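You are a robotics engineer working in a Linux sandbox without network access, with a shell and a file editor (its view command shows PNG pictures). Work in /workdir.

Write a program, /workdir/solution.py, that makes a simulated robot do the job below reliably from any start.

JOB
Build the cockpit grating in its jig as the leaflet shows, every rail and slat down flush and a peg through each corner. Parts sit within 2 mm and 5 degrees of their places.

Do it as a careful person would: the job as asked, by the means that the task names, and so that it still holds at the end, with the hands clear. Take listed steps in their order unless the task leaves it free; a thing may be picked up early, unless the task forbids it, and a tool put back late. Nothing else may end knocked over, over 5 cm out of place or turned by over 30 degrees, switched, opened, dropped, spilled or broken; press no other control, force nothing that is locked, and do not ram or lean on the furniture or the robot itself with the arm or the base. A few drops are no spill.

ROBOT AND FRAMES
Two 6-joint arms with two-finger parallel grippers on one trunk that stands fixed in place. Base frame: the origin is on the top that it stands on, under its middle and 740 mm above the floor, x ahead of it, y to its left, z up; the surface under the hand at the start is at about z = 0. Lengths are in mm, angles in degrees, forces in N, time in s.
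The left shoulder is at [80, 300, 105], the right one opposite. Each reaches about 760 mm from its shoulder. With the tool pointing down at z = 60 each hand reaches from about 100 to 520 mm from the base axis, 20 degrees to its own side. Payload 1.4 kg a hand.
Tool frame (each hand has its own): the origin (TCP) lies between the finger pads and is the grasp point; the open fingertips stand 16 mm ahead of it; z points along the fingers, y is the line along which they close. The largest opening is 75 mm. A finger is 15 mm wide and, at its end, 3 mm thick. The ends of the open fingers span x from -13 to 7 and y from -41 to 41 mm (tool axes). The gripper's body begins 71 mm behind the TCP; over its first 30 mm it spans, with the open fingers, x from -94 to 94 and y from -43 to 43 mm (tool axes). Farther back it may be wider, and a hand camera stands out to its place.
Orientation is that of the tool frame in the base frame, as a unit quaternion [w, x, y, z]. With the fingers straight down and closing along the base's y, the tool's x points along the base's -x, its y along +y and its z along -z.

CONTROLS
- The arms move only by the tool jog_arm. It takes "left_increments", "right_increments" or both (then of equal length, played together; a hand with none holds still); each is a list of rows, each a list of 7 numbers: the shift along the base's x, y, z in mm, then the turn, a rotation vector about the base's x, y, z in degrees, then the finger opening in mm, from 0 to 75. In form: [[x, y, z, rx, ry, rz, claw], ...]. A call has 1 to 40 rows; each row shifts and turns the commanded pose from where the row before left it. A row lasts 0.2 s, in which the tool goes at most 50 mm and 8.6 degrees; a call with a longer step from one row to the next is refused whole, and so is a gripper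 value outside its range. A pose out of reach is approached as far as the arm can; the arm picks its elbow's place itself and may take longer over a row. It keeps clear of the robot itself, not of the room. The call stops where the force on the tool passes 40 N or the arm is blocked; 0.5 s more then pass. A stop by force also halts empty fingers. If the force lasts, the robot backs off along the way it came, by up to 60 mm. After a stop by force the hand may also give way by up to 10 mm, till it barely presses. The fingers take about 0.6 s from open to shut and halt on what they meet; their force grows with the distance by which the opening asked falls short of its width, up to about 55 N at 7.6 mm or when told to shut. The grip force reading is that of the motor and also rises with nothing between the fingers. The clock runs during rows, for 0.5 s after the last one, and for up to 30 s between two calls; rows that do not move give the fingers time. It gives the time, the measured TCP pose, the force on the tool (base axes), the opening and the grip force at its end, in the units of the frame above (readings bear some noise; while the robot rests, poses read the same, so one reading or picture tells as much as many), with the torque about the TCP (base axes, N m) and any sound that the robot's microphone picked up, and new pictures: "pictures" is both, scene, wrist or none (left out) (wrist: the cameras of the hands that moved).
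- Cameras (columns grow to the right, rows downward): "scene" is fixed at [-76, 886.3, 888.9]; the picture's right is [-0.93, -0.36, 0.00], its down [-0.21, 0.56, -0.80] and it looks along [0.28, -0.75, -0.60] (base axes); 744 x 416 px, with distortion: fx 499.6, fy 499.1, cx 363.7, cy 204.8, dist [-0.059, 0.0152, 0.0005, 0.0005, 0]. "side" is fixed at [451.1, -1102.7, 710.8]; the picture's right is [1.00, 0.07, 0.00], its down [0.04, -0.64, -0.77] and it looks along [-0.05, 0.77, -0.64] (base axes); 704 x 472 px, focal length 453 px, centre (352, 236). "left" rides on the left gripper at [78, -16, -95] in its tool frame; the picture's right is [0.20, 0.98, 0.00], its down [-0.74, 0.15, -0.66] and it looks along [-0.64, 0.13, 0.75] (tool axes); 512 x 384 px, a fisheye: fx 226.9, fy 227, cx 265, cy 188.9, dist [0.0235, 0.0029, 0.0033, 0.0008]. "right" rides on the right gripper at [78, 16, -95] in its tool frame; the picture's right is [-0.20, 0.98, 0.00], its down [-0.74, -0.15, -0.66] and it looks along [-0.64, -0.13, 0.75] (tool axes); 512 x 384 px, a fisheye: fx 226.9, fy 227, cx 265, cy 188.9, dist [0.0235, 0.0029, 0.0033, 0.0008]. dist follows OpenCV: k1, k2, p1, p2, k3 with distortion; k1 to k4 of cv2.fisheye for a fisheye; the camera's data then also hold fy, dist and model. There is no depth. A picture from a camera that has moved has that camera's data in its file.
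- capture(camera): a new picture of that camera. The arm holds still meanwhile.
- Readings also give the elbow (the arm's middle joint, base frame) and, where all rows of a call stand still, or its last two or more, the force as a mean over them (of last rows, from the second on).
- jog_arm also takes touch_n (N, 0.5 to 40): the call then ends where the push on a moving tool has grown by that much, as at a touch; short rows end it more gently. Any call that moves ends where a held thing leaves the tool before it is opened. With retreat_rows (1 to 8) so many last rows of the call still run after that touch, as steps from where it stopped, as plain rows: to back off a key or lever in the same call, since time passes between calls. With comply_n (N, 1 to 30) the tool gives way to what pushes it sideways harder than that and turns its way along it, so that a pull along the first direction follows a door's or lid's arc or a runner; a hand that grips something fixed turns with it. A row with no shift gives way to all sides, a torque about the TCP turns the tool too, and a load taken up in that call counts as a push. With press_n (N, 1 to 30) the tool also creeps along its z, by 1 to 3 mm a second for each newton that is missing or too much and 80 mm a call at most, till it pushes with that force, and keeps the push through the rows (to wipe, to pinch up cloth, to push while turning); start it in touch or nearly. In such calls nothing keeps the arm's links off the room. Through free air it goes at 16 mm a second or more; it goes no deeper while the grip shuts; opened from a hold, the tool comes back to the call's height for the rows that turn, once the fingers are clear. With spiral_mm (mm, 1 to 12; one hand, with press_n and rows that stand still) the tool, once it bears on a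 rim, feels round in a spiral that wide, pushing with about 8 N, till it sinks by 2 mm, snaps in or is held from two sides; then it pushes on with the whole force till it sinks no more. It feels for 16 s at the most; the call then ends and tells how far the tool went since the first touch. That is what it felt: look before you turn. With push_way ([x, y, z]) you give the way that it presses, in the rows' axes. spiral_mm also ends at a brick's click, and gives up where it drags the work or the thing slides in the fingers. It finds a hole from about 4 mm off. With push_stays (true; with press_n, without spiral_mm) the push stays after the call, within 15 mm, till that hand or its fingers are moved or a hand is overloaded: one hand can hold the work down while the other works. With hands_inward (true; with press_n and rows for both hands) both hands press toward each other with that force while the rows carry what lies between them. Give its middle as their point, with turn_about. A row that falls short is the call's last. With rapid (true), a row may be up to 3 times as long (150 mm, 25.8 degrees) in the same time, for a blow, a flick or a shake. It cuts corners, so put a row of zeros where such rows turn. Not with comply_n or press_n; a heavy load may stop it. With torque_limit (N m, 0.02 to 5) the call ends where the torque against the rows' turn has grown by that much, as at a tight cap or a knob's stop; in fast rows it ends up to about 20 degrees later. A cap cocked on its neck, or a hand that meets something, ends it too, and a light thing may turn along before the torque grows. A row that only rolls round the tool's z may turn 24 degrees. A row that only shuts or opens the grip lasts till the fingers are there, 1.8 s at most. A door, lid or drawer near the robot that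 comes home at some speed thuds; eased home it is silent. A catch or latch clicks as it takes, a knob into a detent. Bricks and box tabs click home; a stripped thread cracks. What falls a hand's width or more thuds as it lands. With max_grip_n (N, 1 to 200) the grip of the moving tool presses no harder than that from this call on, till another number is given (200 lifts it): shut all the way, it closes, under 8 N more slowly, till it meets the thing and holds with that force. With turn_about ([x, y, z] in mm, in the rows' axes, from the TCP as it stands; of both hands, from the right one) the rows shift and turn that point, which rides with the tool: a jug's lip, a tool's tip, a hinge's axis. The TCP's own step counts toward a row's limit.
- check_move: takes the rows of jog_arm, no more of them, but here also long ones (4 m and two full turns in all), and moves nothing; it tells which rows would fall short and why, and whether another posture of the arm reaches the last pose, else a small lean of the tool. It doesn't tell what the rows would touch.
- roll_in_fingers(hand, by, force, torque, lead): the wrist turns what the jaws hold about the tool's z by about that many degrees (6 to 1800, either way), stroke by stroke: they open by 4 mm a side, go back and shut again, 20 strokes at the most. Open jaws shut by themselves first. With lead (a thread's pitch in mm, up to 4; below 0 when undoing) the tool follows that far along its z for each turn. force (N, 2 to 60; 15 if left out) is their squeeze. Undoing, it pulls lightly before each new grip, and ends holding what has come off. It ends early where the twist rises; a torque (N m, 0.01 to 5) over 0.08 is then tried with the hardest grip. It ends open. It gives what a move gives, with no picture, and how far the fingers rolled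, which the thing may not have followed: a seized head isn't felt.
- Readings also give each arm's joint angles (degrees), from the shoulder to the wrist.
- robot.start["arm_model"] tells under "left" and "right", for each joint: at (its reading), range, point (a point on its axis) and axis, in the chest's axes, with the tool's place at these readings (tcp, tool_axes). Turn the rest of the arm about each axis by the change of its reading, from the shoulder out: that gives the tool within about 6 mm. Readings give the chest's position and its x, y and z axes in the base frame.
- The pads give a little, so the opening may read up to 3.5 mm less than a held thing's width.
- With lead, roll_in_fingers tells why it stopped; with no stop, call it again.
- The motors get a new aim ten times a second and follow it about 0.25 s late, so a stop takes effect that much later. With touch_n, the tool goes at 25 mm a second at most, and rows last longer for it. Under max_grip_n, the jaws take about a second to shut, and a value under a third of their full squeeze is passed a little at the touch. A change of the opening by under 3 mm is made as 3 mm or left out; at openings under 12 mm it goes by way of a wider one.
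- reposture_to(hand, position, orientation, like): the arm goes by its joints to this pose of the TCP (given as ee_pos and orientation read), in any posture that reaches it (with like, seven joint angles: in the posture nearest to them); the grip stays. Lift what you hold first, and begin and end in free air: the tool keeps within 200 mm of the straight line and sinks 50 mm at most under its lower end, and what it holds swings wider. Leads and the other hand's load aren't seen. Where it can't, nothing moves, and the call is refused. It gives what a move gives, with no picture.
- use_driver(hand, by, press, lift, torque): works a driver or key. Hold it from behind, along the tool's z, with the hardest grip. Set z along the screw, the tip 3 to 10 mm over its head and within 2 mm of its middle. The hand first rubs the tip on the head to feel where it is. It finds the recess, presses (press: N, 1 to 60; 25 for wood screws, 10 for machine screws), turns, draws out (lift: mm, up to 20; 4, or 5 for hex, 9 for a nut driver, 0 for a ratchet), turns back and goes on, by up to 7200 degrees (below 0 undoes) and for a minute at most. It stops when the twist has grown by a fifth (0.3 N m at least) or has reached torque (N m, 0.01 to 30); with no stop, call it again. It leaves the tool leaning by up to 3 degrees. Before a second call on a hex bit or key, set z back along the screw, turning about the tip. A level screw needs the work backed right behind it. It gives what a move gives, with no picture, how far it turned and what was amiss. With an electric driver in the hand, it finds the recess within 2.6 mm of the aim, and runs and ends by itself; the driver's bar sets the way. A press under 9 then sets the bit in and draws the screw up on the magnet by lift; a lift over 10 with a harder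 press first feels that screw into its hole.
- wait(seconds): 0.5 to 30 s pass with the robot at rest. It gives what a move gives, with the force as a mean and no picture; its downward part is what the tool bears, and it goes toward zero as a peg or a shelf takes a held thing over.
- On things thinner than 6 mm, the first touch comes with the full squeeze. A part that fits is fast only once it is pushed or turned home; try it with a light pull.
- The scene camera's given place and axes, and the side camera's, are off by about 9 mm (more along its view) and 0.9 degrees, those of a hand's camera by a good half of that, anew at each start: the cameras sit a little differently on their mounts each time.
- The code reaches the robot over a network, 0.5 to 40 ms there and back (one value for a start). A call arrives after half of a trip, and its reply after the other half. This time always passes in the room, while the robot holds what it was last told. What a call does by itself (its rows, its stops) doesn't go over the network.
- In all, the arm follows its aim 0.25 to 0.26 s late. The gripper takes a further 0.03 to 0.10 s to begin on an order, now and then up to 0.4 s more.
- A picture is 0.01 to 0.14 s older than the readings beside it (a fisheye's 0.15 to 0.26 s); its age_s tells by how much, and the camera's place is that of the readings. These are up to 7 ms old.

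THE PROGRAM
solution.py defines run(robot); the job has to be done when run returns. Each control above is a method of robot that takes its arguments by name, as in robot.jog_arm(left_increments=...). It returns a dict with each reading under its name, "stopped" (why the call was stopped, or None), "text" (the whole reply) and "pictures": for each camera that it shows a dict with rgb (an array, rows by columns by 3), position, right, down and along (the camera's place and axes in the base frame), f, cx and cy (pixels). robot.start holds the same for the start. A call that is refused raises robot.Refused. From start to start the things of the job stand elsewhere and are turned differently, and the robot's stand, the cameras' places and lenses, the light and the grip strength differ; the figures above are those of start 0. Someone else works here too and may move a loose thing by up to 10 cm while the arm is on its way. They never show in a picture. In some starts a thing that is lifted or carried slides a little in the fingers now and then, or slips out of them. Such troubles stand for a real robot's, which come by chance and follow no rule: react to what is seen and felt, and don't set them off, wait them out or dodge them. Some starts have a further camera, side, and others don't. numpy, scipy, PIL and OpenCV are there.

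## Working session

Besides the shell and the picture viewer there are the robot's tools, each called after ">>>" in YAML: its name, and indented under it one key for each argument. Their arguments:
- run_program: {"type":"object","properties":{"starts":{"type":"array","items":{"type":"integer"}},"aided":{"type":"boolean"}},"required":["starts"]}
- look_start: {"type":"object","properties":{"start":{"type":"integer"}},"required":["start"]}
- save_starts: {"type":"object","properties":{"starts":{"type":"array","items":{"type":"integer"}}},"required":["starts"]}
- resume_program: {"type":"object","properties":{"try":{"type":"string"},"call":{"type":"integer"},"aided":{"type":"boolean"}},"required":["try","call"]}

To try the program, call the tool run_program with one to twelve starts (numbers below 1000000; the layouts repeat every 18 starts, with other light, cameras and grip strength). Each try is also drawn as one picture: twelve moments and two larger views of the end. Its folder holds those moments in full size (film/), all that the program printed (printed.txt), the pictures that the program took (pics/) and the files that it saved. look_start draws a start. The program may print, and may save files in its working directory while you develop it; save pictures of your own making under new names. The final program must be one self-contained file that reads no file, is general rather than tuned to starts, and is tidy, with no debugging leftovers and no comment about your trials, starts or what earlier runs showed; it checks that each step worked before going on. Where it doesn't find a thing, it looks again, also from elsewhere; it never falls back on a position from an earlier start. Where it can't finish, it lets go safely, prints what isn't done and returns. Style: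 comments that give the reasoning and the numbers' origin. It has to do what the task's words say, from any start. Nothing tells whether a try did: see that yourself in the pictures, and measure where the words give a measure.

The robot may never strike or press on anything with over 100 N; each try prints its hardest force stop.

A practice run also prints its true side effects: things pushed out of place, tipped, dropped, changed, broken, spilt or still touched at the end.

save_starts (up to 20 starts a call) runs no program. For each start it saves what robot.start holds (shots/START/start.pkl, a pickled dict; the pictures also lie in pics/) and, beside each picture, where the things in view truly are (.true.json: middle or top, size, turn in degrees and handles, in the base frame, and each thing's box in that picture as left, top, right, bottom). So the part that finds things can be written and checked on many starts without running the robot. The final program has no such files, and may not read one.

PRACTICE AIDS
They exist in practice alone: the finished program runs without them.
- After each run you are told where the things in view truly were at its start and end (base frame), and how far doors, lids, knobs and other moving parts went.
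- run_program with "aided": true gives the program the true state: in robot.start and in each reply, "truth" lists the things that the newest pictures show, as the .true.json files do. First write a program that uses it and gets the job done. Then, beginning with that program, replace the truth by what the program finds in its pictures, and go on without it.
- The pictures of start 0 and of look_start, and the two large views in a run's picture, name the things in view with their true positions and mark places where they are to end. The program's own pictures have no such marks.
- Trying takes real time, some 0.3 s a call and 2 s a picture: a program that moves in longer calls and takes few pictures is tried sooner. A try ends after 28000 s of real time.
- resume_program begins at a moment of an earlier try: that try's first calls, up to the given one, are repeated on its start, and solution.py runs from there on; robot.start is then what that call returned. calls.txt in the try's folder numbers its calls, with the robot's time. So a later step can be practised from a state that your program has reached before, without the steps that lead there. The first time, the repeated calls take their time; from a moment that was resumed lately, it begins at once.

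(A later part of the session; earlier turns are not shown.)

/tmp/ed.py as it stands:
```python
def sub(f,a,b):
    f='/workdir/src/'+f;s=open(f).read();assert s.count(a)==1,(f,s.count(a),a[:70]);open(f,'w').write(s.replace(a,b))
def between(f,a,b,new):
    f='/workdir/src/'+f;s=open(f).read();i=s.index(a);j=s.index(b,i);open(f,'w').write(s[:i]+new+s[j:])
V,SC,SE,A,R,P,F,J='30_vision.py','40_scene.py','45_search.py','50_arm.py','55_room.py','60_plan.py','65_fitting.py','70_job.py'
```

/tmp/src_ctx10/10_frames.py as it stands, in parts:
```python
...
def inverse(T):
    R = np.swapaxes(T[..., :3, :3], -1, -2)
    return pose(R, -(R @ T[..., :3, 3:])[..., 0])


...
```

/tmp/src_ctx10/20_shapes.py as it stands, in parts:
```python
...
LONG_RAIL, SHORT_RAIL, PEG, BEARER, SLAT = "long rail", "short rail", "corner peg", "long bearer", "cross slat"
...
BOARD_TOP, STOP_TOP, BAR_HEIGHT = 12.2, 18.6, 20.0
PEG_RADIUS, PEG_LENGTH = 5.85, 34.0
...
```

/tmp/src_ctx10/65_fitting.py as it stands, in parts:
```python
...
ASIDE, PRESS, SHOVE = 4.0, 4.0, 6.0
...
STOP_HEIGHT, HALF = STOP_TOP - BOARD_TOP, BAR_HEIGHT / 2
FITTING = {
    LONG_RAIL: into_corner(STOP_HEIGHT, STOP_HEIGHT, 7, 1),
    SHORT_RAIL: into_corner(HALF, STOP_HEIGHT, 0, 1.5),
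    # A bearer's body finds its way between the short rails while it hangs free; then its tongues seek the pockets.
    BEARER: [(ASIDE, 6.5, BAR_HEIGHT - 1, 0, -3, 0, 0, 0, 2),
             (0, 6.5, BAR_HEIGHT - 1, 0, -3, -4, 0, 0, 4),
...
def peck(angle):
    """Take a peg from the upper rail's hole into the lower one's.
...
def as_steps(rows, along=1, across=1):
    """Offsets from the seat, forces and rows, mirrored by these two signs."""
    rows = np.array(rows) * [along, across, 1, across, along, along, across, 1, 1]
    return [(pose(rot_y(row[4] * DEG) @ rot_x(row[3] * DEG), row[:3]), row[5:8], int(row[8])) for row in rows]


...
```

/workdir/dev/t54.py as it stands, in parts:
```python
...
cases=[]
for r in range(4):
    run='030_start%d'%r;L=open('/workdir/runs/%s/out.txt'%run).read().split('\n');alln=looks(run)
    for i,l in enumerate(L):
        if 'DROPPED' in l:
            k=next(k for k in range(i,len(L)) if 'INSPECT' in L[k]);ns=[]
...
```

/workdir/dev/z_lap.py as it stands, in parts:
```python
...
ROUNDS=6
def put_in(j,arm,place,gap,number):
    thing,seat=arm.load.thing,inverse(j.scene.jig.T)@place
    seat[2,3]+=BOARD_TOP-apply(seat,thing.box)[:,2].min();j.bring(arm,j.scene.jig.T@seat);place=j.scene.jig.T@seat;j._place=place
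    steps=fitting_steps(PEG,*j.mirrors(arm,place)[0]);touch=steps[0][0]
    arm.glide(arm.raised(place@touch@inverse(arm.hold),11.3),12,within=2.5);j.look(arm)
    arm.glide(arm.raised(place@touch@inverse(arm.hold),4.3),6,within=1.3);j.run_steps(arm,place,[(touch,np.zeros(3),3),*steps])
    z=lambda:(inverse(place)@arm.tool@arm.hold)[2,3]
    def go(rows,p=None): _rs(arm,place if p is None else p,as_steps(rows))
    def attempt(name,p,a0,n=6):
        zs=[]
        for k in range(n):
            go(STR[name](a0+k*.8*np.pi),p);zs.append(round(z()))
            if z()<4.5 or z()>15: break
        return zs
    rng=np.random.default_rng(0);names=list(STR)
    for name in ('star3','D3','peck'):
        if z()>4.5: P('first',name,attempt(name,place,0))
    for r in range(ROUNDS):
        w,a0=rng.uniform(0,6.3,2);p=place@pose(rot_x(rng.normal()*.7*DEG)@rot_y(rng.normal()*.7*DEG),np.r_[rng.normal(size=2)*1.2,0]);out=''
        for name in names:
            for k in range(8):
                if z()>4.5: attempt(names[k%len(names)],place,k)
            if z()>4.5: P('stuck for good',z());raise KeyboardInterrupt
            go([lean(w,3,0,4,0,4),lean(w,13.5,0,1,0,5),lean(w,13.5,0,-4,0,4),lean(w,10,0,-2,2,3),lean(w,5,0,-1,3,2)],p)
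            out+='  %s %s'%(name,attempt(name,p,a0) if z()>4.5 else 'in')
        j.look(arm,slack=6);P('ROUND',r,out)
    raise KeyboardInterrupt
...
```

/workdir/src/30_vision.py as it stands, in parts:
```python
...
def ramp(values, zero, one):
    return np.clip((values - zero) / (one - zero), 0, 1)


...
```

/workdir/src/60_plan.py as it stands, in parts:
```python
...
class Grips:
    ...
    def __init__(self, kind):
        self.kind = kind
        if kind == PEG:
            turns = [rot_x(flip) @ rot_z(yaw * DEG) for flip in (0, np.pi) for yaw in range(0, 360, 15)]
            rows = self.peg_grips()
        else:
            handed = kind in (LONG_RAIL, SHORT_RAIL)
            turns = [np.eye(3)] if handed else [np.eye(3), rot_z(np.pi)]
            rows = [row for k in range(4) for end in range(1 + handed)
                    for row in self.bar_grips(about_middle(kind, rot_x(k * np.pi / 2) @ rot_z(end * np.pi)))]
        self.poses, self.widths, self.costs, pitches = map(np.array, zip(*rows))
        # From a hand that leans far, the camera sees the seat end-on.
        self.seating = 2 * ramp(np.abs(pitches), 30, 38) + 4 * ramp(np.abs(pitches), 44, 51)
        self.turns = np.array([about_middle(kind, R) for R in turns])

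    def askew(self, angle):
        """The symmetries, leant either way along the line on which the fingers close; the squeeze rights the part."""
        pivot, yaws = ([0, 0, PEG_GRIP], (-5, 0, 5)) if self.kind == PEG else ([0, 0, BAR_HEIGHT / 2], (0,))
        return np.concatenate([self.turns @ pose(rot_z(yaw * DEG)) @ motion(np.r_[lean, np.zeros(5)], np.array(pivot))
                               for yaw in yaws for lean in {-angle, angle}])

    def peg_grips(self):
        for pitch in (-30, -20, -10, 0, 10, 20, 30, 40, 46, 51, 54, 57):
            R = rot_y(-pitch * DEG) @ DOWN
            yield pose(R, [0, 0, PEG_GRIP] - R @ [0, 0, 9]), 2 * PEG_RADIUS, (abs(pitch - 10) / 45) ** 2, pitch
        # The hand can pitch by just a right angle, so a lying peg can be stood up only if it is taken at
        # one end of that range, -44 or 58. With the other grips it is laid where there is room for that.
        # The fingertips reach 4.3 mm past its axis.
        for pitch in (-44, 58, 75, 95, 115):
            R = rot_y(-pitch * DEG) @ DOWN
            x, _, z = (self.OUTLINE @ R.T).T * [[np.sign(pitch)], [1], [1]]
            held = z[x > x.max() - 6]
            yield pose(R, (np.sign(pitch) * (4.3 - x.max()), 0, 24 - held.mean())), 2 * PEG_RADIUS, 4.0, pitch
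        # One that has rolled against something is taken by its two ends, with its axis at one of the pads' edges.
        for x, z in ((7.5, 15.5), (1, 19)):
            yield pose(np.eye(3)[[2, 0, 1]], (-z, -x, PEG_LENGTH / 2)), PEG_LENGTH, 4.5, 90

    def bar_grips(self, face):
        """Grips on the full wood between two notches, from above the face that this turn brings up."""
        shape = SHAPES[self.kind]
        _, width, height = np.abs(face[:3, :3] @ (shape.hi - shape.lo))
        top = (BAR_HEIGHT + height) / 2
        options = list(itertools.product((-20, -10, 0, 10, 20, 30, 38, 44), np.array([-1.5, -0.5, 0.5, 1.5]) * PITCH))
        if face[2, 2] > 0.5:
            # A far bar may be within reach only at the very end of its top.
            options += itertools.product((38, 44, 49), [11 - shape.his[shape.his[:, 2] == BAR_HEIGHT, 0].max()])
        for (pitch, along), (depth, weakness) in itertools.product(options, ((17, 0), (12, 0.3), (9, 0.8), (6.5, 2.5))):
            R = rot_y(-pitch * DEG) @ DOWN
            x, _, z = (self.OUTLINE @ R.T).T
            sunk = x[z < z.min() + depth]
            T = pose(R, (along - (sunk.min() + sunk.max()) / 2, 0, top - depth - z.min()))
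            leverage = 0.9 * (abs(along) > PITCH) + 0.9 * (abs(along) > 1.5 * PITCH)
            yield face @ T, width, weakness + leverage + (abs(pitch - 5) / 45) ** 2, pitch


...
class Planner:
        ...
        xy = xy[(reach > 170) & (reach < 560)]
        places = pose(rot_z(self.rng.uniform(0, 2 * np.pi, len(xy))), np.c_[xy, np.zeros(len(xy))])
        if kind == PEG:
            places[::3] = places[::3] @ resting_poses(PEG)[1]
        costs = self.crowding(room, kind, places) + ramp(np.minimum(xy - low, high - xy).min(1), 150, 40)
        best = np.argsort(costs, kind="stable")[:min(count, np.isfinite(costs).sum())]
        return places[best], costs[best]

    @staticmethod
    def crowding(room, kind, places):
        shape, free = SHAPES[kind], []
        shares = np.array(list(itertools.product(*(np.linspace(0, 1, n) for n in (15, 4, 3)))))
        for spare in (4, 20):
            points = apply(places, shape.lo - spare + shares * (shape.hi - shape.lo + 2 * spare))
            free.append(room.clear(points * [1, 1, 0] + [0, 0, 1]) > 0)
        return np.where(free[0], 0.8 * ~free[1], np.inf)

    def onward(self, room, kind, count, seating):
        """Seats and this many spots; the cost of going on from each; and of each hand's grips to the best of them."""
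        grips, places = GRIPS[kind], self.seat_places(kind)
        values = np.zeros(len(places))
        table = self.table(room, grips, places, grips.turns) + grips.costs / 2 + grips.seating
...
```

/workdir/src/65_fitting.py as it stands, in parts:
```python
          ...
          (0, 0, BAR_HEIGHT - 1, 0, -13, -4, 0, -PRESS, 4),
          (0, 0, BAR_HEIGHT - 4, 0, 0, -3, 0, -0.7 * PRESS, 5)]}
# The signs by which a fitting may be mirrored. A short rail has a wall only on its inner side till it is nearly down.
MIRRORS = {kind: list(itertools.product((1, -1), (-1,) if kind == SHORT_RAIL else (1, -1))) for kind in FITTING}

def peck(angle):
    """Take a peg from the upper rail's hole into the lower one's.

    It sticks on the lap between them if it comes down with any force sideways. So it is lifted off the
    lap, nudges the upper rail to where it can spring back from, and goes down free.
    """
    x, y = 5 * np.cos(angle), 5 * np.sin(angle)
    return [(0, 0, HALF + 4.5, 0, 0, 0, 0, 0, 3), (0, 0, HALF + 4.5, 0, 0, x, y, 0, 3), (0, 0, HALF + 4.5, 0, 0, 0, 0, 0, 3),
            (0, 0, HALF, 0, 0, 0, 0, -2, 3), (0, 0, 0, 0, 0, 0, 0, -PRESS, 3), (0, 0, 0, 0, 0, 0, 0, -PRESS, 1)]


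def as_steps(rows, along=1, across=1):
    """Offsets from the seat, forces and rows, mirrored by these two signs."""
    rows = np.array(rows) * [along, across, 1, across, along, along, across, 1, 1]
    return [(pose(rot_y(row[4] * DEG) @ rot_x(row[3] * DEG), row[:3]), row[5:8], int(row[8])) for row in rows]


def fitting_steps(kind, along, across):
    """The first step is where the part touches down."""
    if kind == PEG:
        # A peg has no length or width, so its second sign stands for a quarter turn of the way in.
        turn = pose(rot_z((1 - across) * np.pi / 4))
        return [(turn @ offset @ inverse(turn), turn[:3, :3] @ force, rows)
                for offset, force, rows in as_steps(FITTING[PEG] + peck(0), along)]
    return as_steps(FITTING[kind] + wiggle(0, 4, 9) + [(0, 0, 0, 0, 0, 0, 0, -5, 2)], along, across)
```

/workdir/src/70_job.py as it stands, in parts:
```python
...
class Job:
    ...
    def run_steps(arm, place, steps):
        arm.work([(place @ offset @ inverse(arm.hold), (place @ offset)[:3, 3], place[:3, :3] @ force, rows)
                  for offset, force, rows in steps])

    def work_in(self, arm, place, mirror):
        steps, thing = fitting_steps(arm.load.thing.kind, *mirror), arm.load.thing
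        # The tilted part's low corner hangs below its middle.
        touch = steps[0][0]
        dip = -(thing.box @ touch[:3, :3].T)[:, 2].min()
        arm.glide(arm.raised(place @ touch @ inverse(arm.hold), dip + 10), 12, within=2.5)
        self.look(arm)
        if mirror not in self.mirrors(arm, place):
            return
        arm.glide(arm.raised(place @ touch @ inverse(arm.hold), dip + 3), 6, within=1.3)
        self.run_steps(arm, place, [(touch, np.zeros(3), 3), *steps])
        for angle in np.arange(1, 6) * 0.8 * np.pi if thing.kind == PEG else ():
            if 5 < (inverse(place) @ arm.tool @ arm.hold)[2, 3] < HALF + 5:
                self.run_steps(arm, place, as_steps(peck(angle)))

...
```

>>> resume_program:
  try: "034_start37"
  call: 353
  aided: true

```text
start 37: the program ran to its end; ended at 1201 s after 164 calls; force stops 0; side effects: grating peg is still touched; picture: runs/035_start37/film.png
truly, at the start (base frame, mm): long rail middle [342.0, -27.0, 10.0], turned 180.0 degrees; long rail middle [321.0, 54.0, 10.0], turned 171.0 degrees; short rail middle [160.0, -504.0, 10.0], turned 162.0 degrees; short rail middle [204.0, -332.0, 10.0], turned 83.0 degrees; corner peg middle [550.0, -457.0, 17.0], turned -19.0 degrees; corner peg middle [514.0, -336.0, 17.0], turned 97.0 degrees; corner peg middle [440.0, -316.0, 17.0], turned 110.0 degrees; corner peg middle [568.0, -692.0, 17.0], turned -111.0 degrees; long bearer middle [479.0, 313.0, 10.0], turned -171.0 degrees; long bearer middle [337.0, 155.0, 10.0], turned 4.0 degrees; long bearer middle [361.0, 216.0, 10.0], turned 1.0 degrees; cross slat middle [363.0, -396.0, 11.0], turned -100.0 degrees; cross slat middle [442.0, -441.0, 10.0], turned -101.0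 degrees; cross slat middle [250.0, -641.0, 10.0], turned -158.0 degrees; cross slat middle [504.0, -454.0, 10.0], turned -90.0 degrees; cross slat middle [611.0, -495.0, 10.0], turned 86.0 degrees
truly, at the end (base frame, mm): long rail middle [396.0, -281.0, 22.0], turned 0.0 degrees; long rail middle [396.0, -99.0, 22.0], turned 180.0 degrees; short rail middle [264.0, -189.0, 22.0], turned -90.0 degrees; short rail middle [527.0, -190.0, 22.0], turned 90.0 degrees; corner peg middle [264.0, -99.0, 34.0], turned 45.0 degrees; corner peg middle [527.0, -280.0, 29.0], turned 115.0 degrees; corner peg middle [334.0, -294.0, 49.0], turned 117.0 degrees; corner peg middle [568.0, -692.0, 17.0], turned -111.0 degrees; long bearer middle [479.0, 313.0, 10.0], turned -171.0 degrees; long bearer middle [337.0, 155.0, 10.0], turned 4.0 degrees; long bearer middle [361.0, 216.0, 10.0], turned 1.0 degrees; cross slat middle [364.0, -397.0, 10.0], turned -100.0 degrees; cross slat middle [442.0, -441.0, 10.0], turned -101.0 degrees; cross slat middle [250.0, -641.0, 10.0], turned -158.0 degrees; cross slat middle [504.0, -454.0, 10.0], turned -90.0 degrees; cross slat middle [611.0, -495.0, 10.0], turned 86.0 degrees
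stopped by tracer
```

```bash
cd /workdir; grep "first\|ROUND\|stuck\| ran \|END" runs/035_start37/out.txt | cut -c1-200
```

```text
    ran 10 [1.4 0.4 8.2|0.3 0.8 0.4]
first star3 [8, 2]
      END [-2.4 0.6 3.7|1.0 0.9 -0.3] F [-0.1, 0.1, 1.7]
ROUND 0   peck [8, 8, 8, 8, 8, 8]  D3 [8, 7, -1]  star3 [8, 8, 2]  star0 [8, 7, 7, 4]
      END [-1.8 -0.7 7.5|-0.4 -0.5 0.1] F [-1.1, -0.9, 4.9]
ROUND 1   peck [8, 8, 8, 9, 8, 8]  D3 [9, 6, 6, -1]  star3 [8, 1]  star0 [9, 8, 8, 7, 7, 7]
      END [-1.4 -0.9 6.9|-0.6 -0.2 0.0] F [0.8, -2.2, 2.2]
ROUND 2   peck [8, 8, 8, 8, 8, 8]  D3 [-1]  star3 [8, 8, 2]  star0 [8, 9, 4]
      END [-1.1 0.0 -0.7|1.2 0.9 0.5] F [-0.1, -2.6, 3.1]
ROUND 3   peck in  D3 in  star3 in  star0 in
      END [-1.1 0.2 2.7|0.2 -0.2 -0.1] F [1.7, 1.3, 2.4]
ROUND 4   peck [8, 8, 8, 8, 8, 8]  D3 [8, -1]  star3 [9, 5, 1]  star0 [9, 7, 2]
      END [-1.9 -0.6 3.9|0.6 1.3 -0.1] F [-0.4, 0.8, 1.5]
ROUND 5   peck [8, 8, 8, 8, 8, 8]  D3 [8, 8, 8, -1]  star3 [9, 8, 1]  star0 [9, 9, 8, 4]
#517 t1200 END cpu 5 mem 253 open {'corner peg': [0, 1, 3], 'long bearer': [0, 1, 2], 'cross slat': [0, 1, 2, 3, 4]}
```

```bash
cd /workdir
cat > /tmp/e.py <<'E'
exec(open('/tmp/ed.py').read())
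between(F,'def peck(angle):','def as_steps','''def pry(angle):
    """Take a peg from the upper rail's hole into the lower one's, which may be a millimetre to one side.

    It leans by the 3 degrees that the upper hole allows and is pushed across, upper rail and all, with
    its low edge ahead. That edge catches in the lower hole, which a level foot would skate over.
    """
    x, y = np.cos(angle), np.sin(angle)
    return [(0, 0, HALF - 1.5, -3 * y, 3 * x, 4 * x, 4 * y, -2, 5), (0, 0, HALF - 5, -1.5 * y, 1.5 * x, 2 * x, 2 * y, -3, 2)]


''')
sub(F,'''          (0, 0, BAR_HEIGHT - 4, 0, 0, -3, 0, -0.7 * PRESS, 5)]}
''','''          (0, 0, BAR_HEIGHT - 4, 0, 0, -3, 0, -0.7 * PRESS, 5),
          (0, 0, HALF + 3, 0, 0, 0, 0, 0, 3),
          (0, 0, HALF - 1, 0, 0, 0, 0, -2, 2),
          (0, 0, 0, 0, 0, 0, 0, -PRESS, 4)]}
''')
sub(F,'as_steps(FITTING[PEG] + peck(0), along)','as_steps(FITTING[PEG], along)')
between(J,'        for angle in np.arange(1, 6) * 0.8 * np.pi','    def put_in','''        # Turning by two fifths of a circle, each sweep crosses the hole.
        for k in range(10 if thing.kind == PEG else 0):
            if not 5 < (inverse(place) @ arm.tool @ arm.hold)[2, 3] < HALF + 5:
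                self.run_steps(arm, place, steps[-1:] if k else [])
                break
            self.run_steps(arm, place, as_steps(pry(k * 0.8 * np.pi)))

''')
sub(P,'''        self.poses, self.widths, self.costs, pitches = map(np.array, zip(*rows))
        # From a hand that leans far, the camera sees the seat end-on.
        self.seating = 2 * ramp(np.abs(pitches), 30, 38) + 4 * ramp(np.abs(pitches), 44, 51)
''','''        self.poses, self.widths, self.costs, self.seating = map(np.array, zip(*rows))
''')
sub(P,'''    def askew(self, angle):''','''    @staticmethod
    def blindness(pitch):
        """From a hand that leans far, the camera sees the seat end-on."""
        return 2 * ramp(abs(pitch), 30, 38) + 4 * ramp(abs(pitch), 44, 51)

    def askew(self, angle):''')
sub(P,'''2 * PEG_RADIUS, (abs(pitch - 10) / 45) ** 2, pitch
''','''2 * PEG_RADIUS, (abs(pitch - 10) / 45) ** 2, self.blindness(pitch)
''')
sub(P,'''        # The fingertips reach 4.3 mm past its axis.
''','''        # The fingertips reach 4.3 mm past its axis, and too far down it for seating.
''')
sub(P,'2 * PEG_RADIUS, 4.0, pitch','2 * PEG_RADIUS, 4.0, np.inf')
sub(P,'PEG_LENGTH, 4.5, 90','PEG_LENGTH, 4.5, np.inf')
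sub(P,'(abs(pitch - 5) / 45) ** 2, pitch','(abs(pitch - 5) / 45) ** 2, self.blindness(pitch)')
E
python /tmp/e.py
sed -i "s/for r in range(4):/for run in ['030_start%d'%r for r in range(4)]+[f[14:] for f in sorted(glob.glob('\/workdir\/runs\/034_*'))]:/; s/    run='030_start%d'%r;L=/    L=/; s/if 'DROPPED' in l:/if 'DROPPED' in l and 'LOST cp' in ''.join(L[i:i+4]):/" dev/t54.py; python dev/t54.py | tail -29 | cut -c1-130; awk '/^#489 /,0' runs/034_start46/out.txt | grep -v "glide\|review" | cut -c1-150 | head -24
```

```text
030_start2 [208, 211, 213] DROPPED at [ 411. -384.   95.] [(array([ 532., -330.,    6.]), 90)] absent 1
030_start3 [64, 66, 68] DROPPED at [ 463. -487.   62.] [(array([ 428., -533.,    6.]), 90)] absent 1
030_start3 [104, 106, 108] DROPPED at [ 583. -488.   59.] [(array([ 571., -512.,    6.]), 90)] absent 1
034_start36 [181, 183, 185] DROPPED at [ 269. -466.   70.] [(array([ 198., -413.,    6.]), 90)] absent 1
034_start36 [200, 202, 204] DROPPED at [ 492. -461.   63.] [(array([ 198., -413.,    6.]), 90)] absent 1
034_start36 [218, 220, 223] DROPPED at [ 572. -406.   77.] [(array([ 569., -359.,    6.]), 90)] absent 1
034_start37 [280, 282, 284] DROPPED at [ 297. -287.   75.] [] absent 1
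034_start39 [161, 163, 165] DROPPED at [ 283. -331.   68.] [(array([ 145., -517.,    6.]), 90)] absent 1
034_start39 [236, 239, 241] DROPPED at [ 345. -646.   35.] [(array([ 145., -517.,    6.]), 90)] absent 1
034_start39 [343, 345, 347] DROPPED at [ 268. -101.   67.] [(array([ 145., -517.,    6.]), 90)] absent 1
034_start41 [147, 149, 151] DROPPED at [ 519. -324.   69.] [(array([ 543., -331.,    6.]), 90)] absent 1
034_start41 [165, 167, 169] DROPPED at [ 257. -284.   67.] [(array([ 543., -331.,    6.]), 90)] absent 1
034_start41 [186, 189, 191] DROPPED at [ 563. -465.   62.] [(array([ 555., -504.,    6.]), 90)] absent 1
034_start44 [190, 192, 194] DROPPED at [ 389. -346.   62.] [(array([ 429., -374.,    6.]), 90)] absent 1
034_start44 [211, 214, 216] DROPPED at [ 466. -300.   79.] [(array([ 483., -260.,    6.]), 90)] absent 1
034_start44 [268, 270, 272] DROPPED at [ 216. -433.   63.] [(array([ 483., -260.,    6.]), 90)] absent 1
034_start46 [177, 180, 182] DROPPED at [366. -34.  61.] [(array([407., -18.,   6.]), 90)] absent 1
034_start46 [196, 199, 201] DROPPED at [ 397. -218.   64.] [(array([ 429., -234.,    6.]), 90)] absent 1
034_start46 [268, 270, 272] DROPPED at [181. 148.  63.] [(array([ 428., -233.,    6.]), 90)] absent 1
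034_start46 [308, 310, 312] DROPPED at [205. -92.  61.] [(array([ 428., -233.,    6.]), 90)] absent 1
034_start46 [432, 435, 437] DROPPED at [252. 297.  68.] [(array([246., 295.,  38.]), 90)] absent 1
034_start48 [188, 190, 192] DROPPED at [ 262. -291.   67.] [(array([ 273., -378.,    6.]), 90)] absent 1
034_start48 [228, 230, 232] DROPPED at [ 458. -364.   67.] [(array([ 459., -378.,    6.]), 90)] absent 1
034_start48 [247, 249, 251] DROPPED at [ 509. -545.   73.] [(array([ 459., -378.,    6.]), 90)] absent 1
034_start50 [174, 176, 178] DROPPED at [ 276. -506.   63.] [(array([ 256., -517.,    6.]), 90)] absent 1
034_start50 [219, 221, 223] DROPPED at [ 567. -338.   62.] [(array([ 549., -314.,    6.]), 90)] absent 1
034_start50 [237, 239, 241] DROPPED at [ 581. -275.   88.] [(array([ 549., -314.,    6.]), 90)] absent 1
034_start50 [344, 346, 348] DROPPED at [343.  37.  60.] [(array([ 547., -316.,    6.]), 90)] absent 1
034_start50 [369, 372, 374] DROPPED at [248. -95.  61.] [(array([ 547., -316.,    6.]), 90)] absent 1
#489 t982 FETCH cp(212,-122) left tip [-4.   0.  19.2] tilt 0 askew 0 spots 0 q [-76.  43. -25. -21.  -0. -89.]
    look 493 drift 0.06 0.2  
    look 495 drift 0.10 0.2  
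    gripped 10.3
    look 501 drift 0.10 0.3 hold [-0.1 0.2 -0.8|0.0 0.3 0.0] 0.96/10 
#501 t1010 PUTIN corner peg 1 gap 9.0 q [-14. -17.  45. -31.  -0. -94.]
    look 503 drift 0.08 0.2 hold [-0.0 0.3 -0.8|0.0 0.5 0.0] 0.51/10 ['sr(251,207)0.24/51']
   #503 t1015 WORK (-1, 1)
    look 506 drift 0.14 0.2 hold [-0.0 0.4 -0.8|0.0 0.5 0.0] 0.31/9 ['sr(251,207)0.33/37']
      at [-2.0 -0.7 32.4|-0.0 12.7 0.2]
    ran 10 [-17.3 2.4 22.4|1.9 4.5 1.3]
    look 512 drift 1.07 7.0 hold [0.0 0.4 -0.8|0.0 0.5 0.0] 0.44/8 ['sr(251,207)0.29/22']
      END [-19.7 5.6 28.9|2.9 5.1 1.3] F [-5.4, -0.6, 27.9]
   #514 t1035 WORK (1, 1)
    look 519 drift 0.34 0.6 hold [0.0 0.4 -0.8|0.0 0.5 -0.0] 0.01/9 ['l(663,211)0.39/36', 'sr(251,207)0.20/53']
      at [4.8 1.4 29.5|0.5 -13.4 0.2]
    ran 10 [-1.9 0.5 10.3|0.7 1.1 -0.2]
    ran 6 [-2.5 0.4 10.5|0.9 0.5 0.6]
    ran 6 [-2.8 0.3 10.5|0.6 0.8 0.4]
    ran 6 [-1.8 0.8 10.5|0.5 0.7 -0.1]
    ran 6 [-4.0 -0.2 10.2|0.5 0.7 0.9]
    ran 6 [-1.7 0.7 10.5|0.6 1.0 -0.1]
    look 530 drift 0.45 2.1 hold [0.1 0.4 -0.8|0.0 0.5 -0.0] 0.00/1 ['sr(251,207)0.23/28']
      END [-3.0 -0.3 11.9|0.4 1.3 -0.0] F [0.0, -0.7, 14.2]
```

```bash
cd /workdir && ls -la && wc -l src/*.py
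```

```text
total 188
drwxr-xr-x  8 agent agent   4096 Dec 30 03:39 .
drwxr-xr-x 22 root  root    4096 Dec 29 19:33 ..
drwxr-xr-x  3 agent agent   4096 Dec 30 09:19 dev
drwxr-xr-x  2 agent agent   4096 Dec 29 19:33 pics
drwxr-xr-x 83 agent agent   4096 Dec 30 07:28 runs
drwxr-xr-x 20 agent agent   4096 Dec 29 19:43 shots
-rw-r--r--  1 agent agent 145341 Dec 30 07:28 solution.py
drwxr-xr-x  2 agent agent   4096 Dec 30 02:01 src
drwxr-xr-x  3 agent agent   4096 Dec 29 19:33 start0
   241 src/10_frames.py
   245 src/20_shapes.py
   362 src/30_vision.py
   165 src/40_scene.py
   328 src/45_search.py
   172 src/50_arm.py
   155 src/55_room.py
   331 src/60_plan.py
    78 src/65_fitting.py
   493 src/70_job.py
  2570 total
```

```bash
cd /workdir && cat dev/trace.py && cat dev/build.py && cat /tmp/ed.py
```

```text
# ---- development tracer (not part of the solution)
import pickle,time,os,traceback,resource
np.set_printoptions(precision=1,suppress=True,linewidth=220)
def P(*a):
    with open('out.txt','a') as f: print(*a,file=f)
def show(T): return '[%.1f %.1f %.1f|%.1f %.1f %.1f]'%(*T[:3,3],*(rot_vector(T[:3,:3])/DEG))
def nm(t): return ''.join(w[0] for w in t.kind.split())+'(%d,%d)'%tuple(t.centre[:2])
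class Counter:
    def __init__(s,robot,n=0): s.r=robot;s.n=n;s.start=robot.start;s.Refused=robot.Refused;s.truth=robot.start.get('truth');s.t=robot.start.get('time_s',0);s.worst=0
    def __getattr__(s,k):
        f=getattr(s.r,k)
        def g(**kw):
            o=f(**kw);s.n+=1;s.t=o.get('time_s',s.t)
            if o.get('truth'): s.truth=o['truth']
            if o.get('stopped') or re.search('reach|meet|thud|heard|sound|left the',o.get('text','')): P('   !!',s.n,o.get('stopped'),'|',re.findall(r'[^\n]*(?:reach|meet|thud|heard|sound|left the)[^\n]*',o['text'])[:2])
            return o
        return g
def overlay(view,s=1.5):
    m=view.edges;im=cv2.resize(view.rgb[:,:,::-1],None,fx=s,fy=s,interpolation=cv2.INTER_CUBIC)
    if m is not None:
        for (u,v),w,e in zip(m.uv,m.weight,m.telling):
            cv2.circle(im,(int((u+.5)*s*8-4),int((v+.5)*s*8-4)),6,(0,255,0) if w>.3 else (0,0,255) if e else (255,0,0),-1,cv2.LINE_AA,3)
    return im
def freeze(j):
    th=lambda t:(t.kind,t.T,t.seat)
    return dict(n=j.robot.n,P=j.scene.P,cal={h:c.values for h,c in j.scene.calibrations.items()},things=[th(t) for t in j.scene.things],bench=j.scene.bench,
        arms={h:{**{k:v for k,v in vars(a).items() if k not in('robot','calibration','load','reply')},'reply':{k:v for k,v in a.reply.items() if k!='pictures'}} for h,a in j.arms.items()},
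        load=j.active and j.active.load and {**vars(j.active.load),'thing':th(j.active.load.thing)},trip=j.trip and tuple(j.trip)[1:],active=j.active and j.active.hand,
        job={k:v for k,v in vars(j).items() if k not in('robot','scene','arms','planner','trip','active')},failures=j.planner.failures)
def thaw(j,d):
    def th(k,T,seat): t=Thing(k,T);t.seat=seat;return t
    j.robot.n=d['n'];j.scene.P=d['P'];j.scene.bench=d['bench'];j.scene.things=[th(*t) for t in d['things']];vars(j).update(d['job']);j.planner.failures=d['failures']
    for h in HANDS: j.scene.calibrations[h].values=d['cal'][h];vars(j.arms[h]).update(d['arms'][h])
    j.active=d['active'] and j.arms[d['active']]
    if d['load']: l=j.active.load=Load.__new__(Load);vars(l).update(d['load']);l.thing=th(*l.thing)
    j.trip=d['trip'] and Trip(d['load'] and l.thing,*d['trip'])
def wrap(cls,name,before=None,after=None):
    f=getattr(cls,name)
    def g(s,*a,**k):
        if before: before(s,*a,**k)
        o=f(s,*a,**k)
        if after: after(s,o,*a,**k)
        return o
    setattr(cls,name,g)
def at(j): return '#%d t%d'%(j.robot.n,j.robot.t)
def saw(j,v,arm,slack=1,tries=1):
    d=twist_between(np.eye(4),arm.drift,v.eye);e=v.edges
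    low=[nm(t)+'%.2f/%d'%e.agreement(t) for t in e.things if e.agreement(t)[1]>10 and e.agreement(t)[0]<.55] if e else 'NO EDGES'
    P('    look',j.robot.n,'drift %.2f %.1f'%(np.linalg.norm(d[:3])/DEG,np.linalg.norm(d[3:])),('hold '+show(arm.hold@j.trip.grip)+' %.2f/%d'%e.agreement(arm.load.thing)) if arm.load and e else '',low or '')
    if arm.load and getattr(j,'_place',None) is not None and slack==1 and (inverse(j._place)@arm.load.thing.T)[2,3]<45: P('      at',show(inverse(j._place)@arm.load.thing.T))
    if slack>1 and arm.load: P('      END',show(inverse(j._place)@arm.load.thing.T),'F',arm.reply[arm.hand+'_contact_force'])
    cv2.imwrite('o%04d.jpg'%j.robot.n,overlay(v),[cv2.IMWRITE_JPEG_QUALITY,80])
def looking(j,arm,slack=1,tries=1):
    d=freeze(j);d['P']=d['P'].astype(np.float32);d['trip']=d['trip'] and (*d['trip'][:4],None,None,None);d['job']={};d['hand']=arm.hand;d['slack']=slack;d['truth']=j.robot.truth
    pickle.dump(d,open('look_%d.pkl'%(j.robot.n+1),'wb'))
wrap(Job,'look',looking,saw)
_rs=Job.run_steps
def run_steps(arm,place,steps):
    _rs(arm,place,steps);P('    ran',len(steps),show(inverse(place)@arm.tool@arm.hold))
Job.run_steps=staticmethod(run_steps)
def fetching(j,t):
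    j._place=None;G=t.grip;T=t.thing.T@t.turn@G
    P(at(j),'FETCH',nm(t.thing),t.hand,'tip',apply(G,TIP),'tilt %.0f'%(np.arccos(-T[2,2])/DEG),'askew %.0f'%(np.arcsin(T[2,1])/DEG),'spots',len(t.places)-len(t.seats),'q',(j.arms[t.hand].calibration.joints(T)/DEG).round())
wrap(Job,'fetch',fetching)
wrap(Job,'set_down',lambda j,a,p,g:P(at(j),'SETDOWN',show(p),g))
wrap(Job,'put_in',lambda j,a,p,g,n:P(at(j),'PUTIN',a.load.thing.kind,n,'gap',g,'q',(a.joints(p@inverse(a.hold))/DEG).round()))
def working(j,a,p,m): j._place=p;P('  ',at(j),'WORK',m)
wrap(Job,'work_in',working)
def accepted(j,ok,t,n,views):
    if ok and j._was is not None: return
    c=min([k for k in j.robot.truth if k['name']==t.kind],key=lambda k:np.linalg.norm(k['centre']-t.centre),default=None) if j.robot.truth else None
    P('  ',at(j),'ACCEPT' if ok else 'REJECT',nm(t),j._mis,['%.2f/%d'%v.agreement(t) for v in views],('truth',c['centre'],c['tilt'],c['foot_top_z']) if c else '')
def accepting(j,t,n,views): o=j.misfit(t,n);j._mis=np.array([abs(o[:,:2]).max(),o[:,2].max()]);j._was=t.seat;views[1:] and P('      review',nm(t),j._mis,['%.2f/%d'%v.agreement(t) for v in views])
wrap(Job,'accept',accepting,accepted)
wrap(Job,'press',lambda j,t,n:P('  ',at(j),'PRESS',nm(t)))
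wrap(Job,'check_grating',lambda j:P(at(j),'CHECK'))
wrap(Job,'put_back',lambda j,a:P(at(j),'PUTBACK'))
wrap(Load,'learn',lambda l,v,c:traceback.extract_stack()[-3].name=='follow_slide' and P('    SLIDE',show(inverse(l.grasp)@inverse(v.T)@l.thing.T)))
wrap(Job,'swing',lambda j,p:P(at(j),'SWING',nm(p.thing),round(heading(p.thing.T)/DEG),p.hand,'to',show(p.end),'tilt',(np.arccos(-(p.thing.T@p.tools)[:,2,2])/DEG).round()))
wrap(Job,'lose',lambda j,t:P('  ',at(j),'LOST',nm(t)))
wrap(Job,'inspect',lambda j,p:P(at(j),'INSPECT',p),lambda j,o,p:P('    absent',{k:j.scene.absent(k) for k in KIT if j.scene.absent(k)},'last',[nm(t)+show(t.T) for t in j.scene.things[-1:]]))
for _n in('first_survey','survey'): wrap(Job,_n,after=lambda j,o:P(at(j),'SURVEYED absent',{k:j.scene.absent(k) for k in KIT if j.scene.absent(k)},'leads',np.round(j.leads).tolist(),'fingers',list(j.finger_pictures)))
wrap(Job,'recover',lambda j:P('  ',at(j),'MISHAP',traceback.format_exc().strip().split('\n')[-1][-150:]))
def glided(a,o,T,stride=0,within=np.inf,corrections=3):
    if within<2.1: P('    glide miss %.1f'%a.miss(T),end_note(a,T))
def end_note(a,T): return show(inverse(T)@a.tool) if a.miss(T)>2 else ''
wrap(Arm,'glide',after=glided)
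wrap(Arm,'grip',after=lambda a,o,c:c==0 and a.opening>3 and P('    gripped',a.opening))
MOVES=[]
_fo=Arm.follow
def follow(a,points,stride=38.0,claw=None):
    m=dict(n=a.robot.n,hand=a.hand,q0=a.q.copy(),aim0=a.aim.copy(),sag=a.sag.copy(),goal=np.array(points[-1]),stride=stride,load=a.load and a.load.thing.kind)
    _fo(a,points,stride,claw);m.update(q=a.q.copy(),aim=a.aim.copy());MOVES.append(m)
Arm.follow=follow
def stepping(j):
    pickle.dump(MOVES,open('moves.pkl','wb'))
    pickle.dump(freeze(j),open('state_%d.pkl'%j.robot.n,'wb'))
    SEEN[j.robot.n]=SEEN.get(j.robot.n,0)+1
    if STOP(j) or SEEN[j.robot.n]>25 or j.robot.t>TMAX: raise KeyboardInterrupt
STOP=lambda j:False
SEEN={};TMAX=1900
RESUME=None
wrap(Job,'step',stepping)
def run(robot):
    if RESUME: 
        d=pickle.load(open('/workdir/runs/'+RESUME,'rb'));robot.start={**pickle.load(open('/workdir/shots/0/start.pkl','rb'))}
    j=Job(Counter(robot))
    if RESUME: thaw(j,d)
    if 'MOCK' in globals(): MOCK.job=j
    try: MAIN(j)
    except KeyboardInterrupt: print('stopped by tracer')
    except Exception: P(traceback.format_exc());raise
    P(at(j),'END cpu %d mem %d'%(time.process_time(),resource.getrusage(resource.RUSAGE_SELF).ru_maxrss/1024),'open',{k:j.planner.open_seats(k) for k in SEATS if j.planner.open_seats(k)})
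MAIN=lambda j:j.run()
import sys,glob
def source(): return '\n\n'.join(open(f).read().rstrip()+'\n' for f in sorted(glob.glob('/workdir/src/*.py')))
if __name__=='__main__':
    s=source()
    for f in sys.argv[1:]: s+='\n\n'+open(f).read()
    open('/workdir/solution.py','w').write(s);compile(s,'solution.py','exec')
def sub(f,a,b):
    f='/workdir/src/'+f;s=open(f).read();assert s.count(a)==1,(f,s.count(a),a[:70]);open(f,'w').write(s.replace(a,b))
def between(f,a,b,new):
    f='/workdir/src/'+f;s=open(f).read();i=s.index(a);j=s.index(b,i);open(f,'w').write(s[:i]+new+s[j:])
V,SC,SE,A,R,P,F,J='30_vision.py','40_scene.py','45_search.py','50_arm.py','55_room.py','60_plan.py','65_fitting.py','70_job.py'
```

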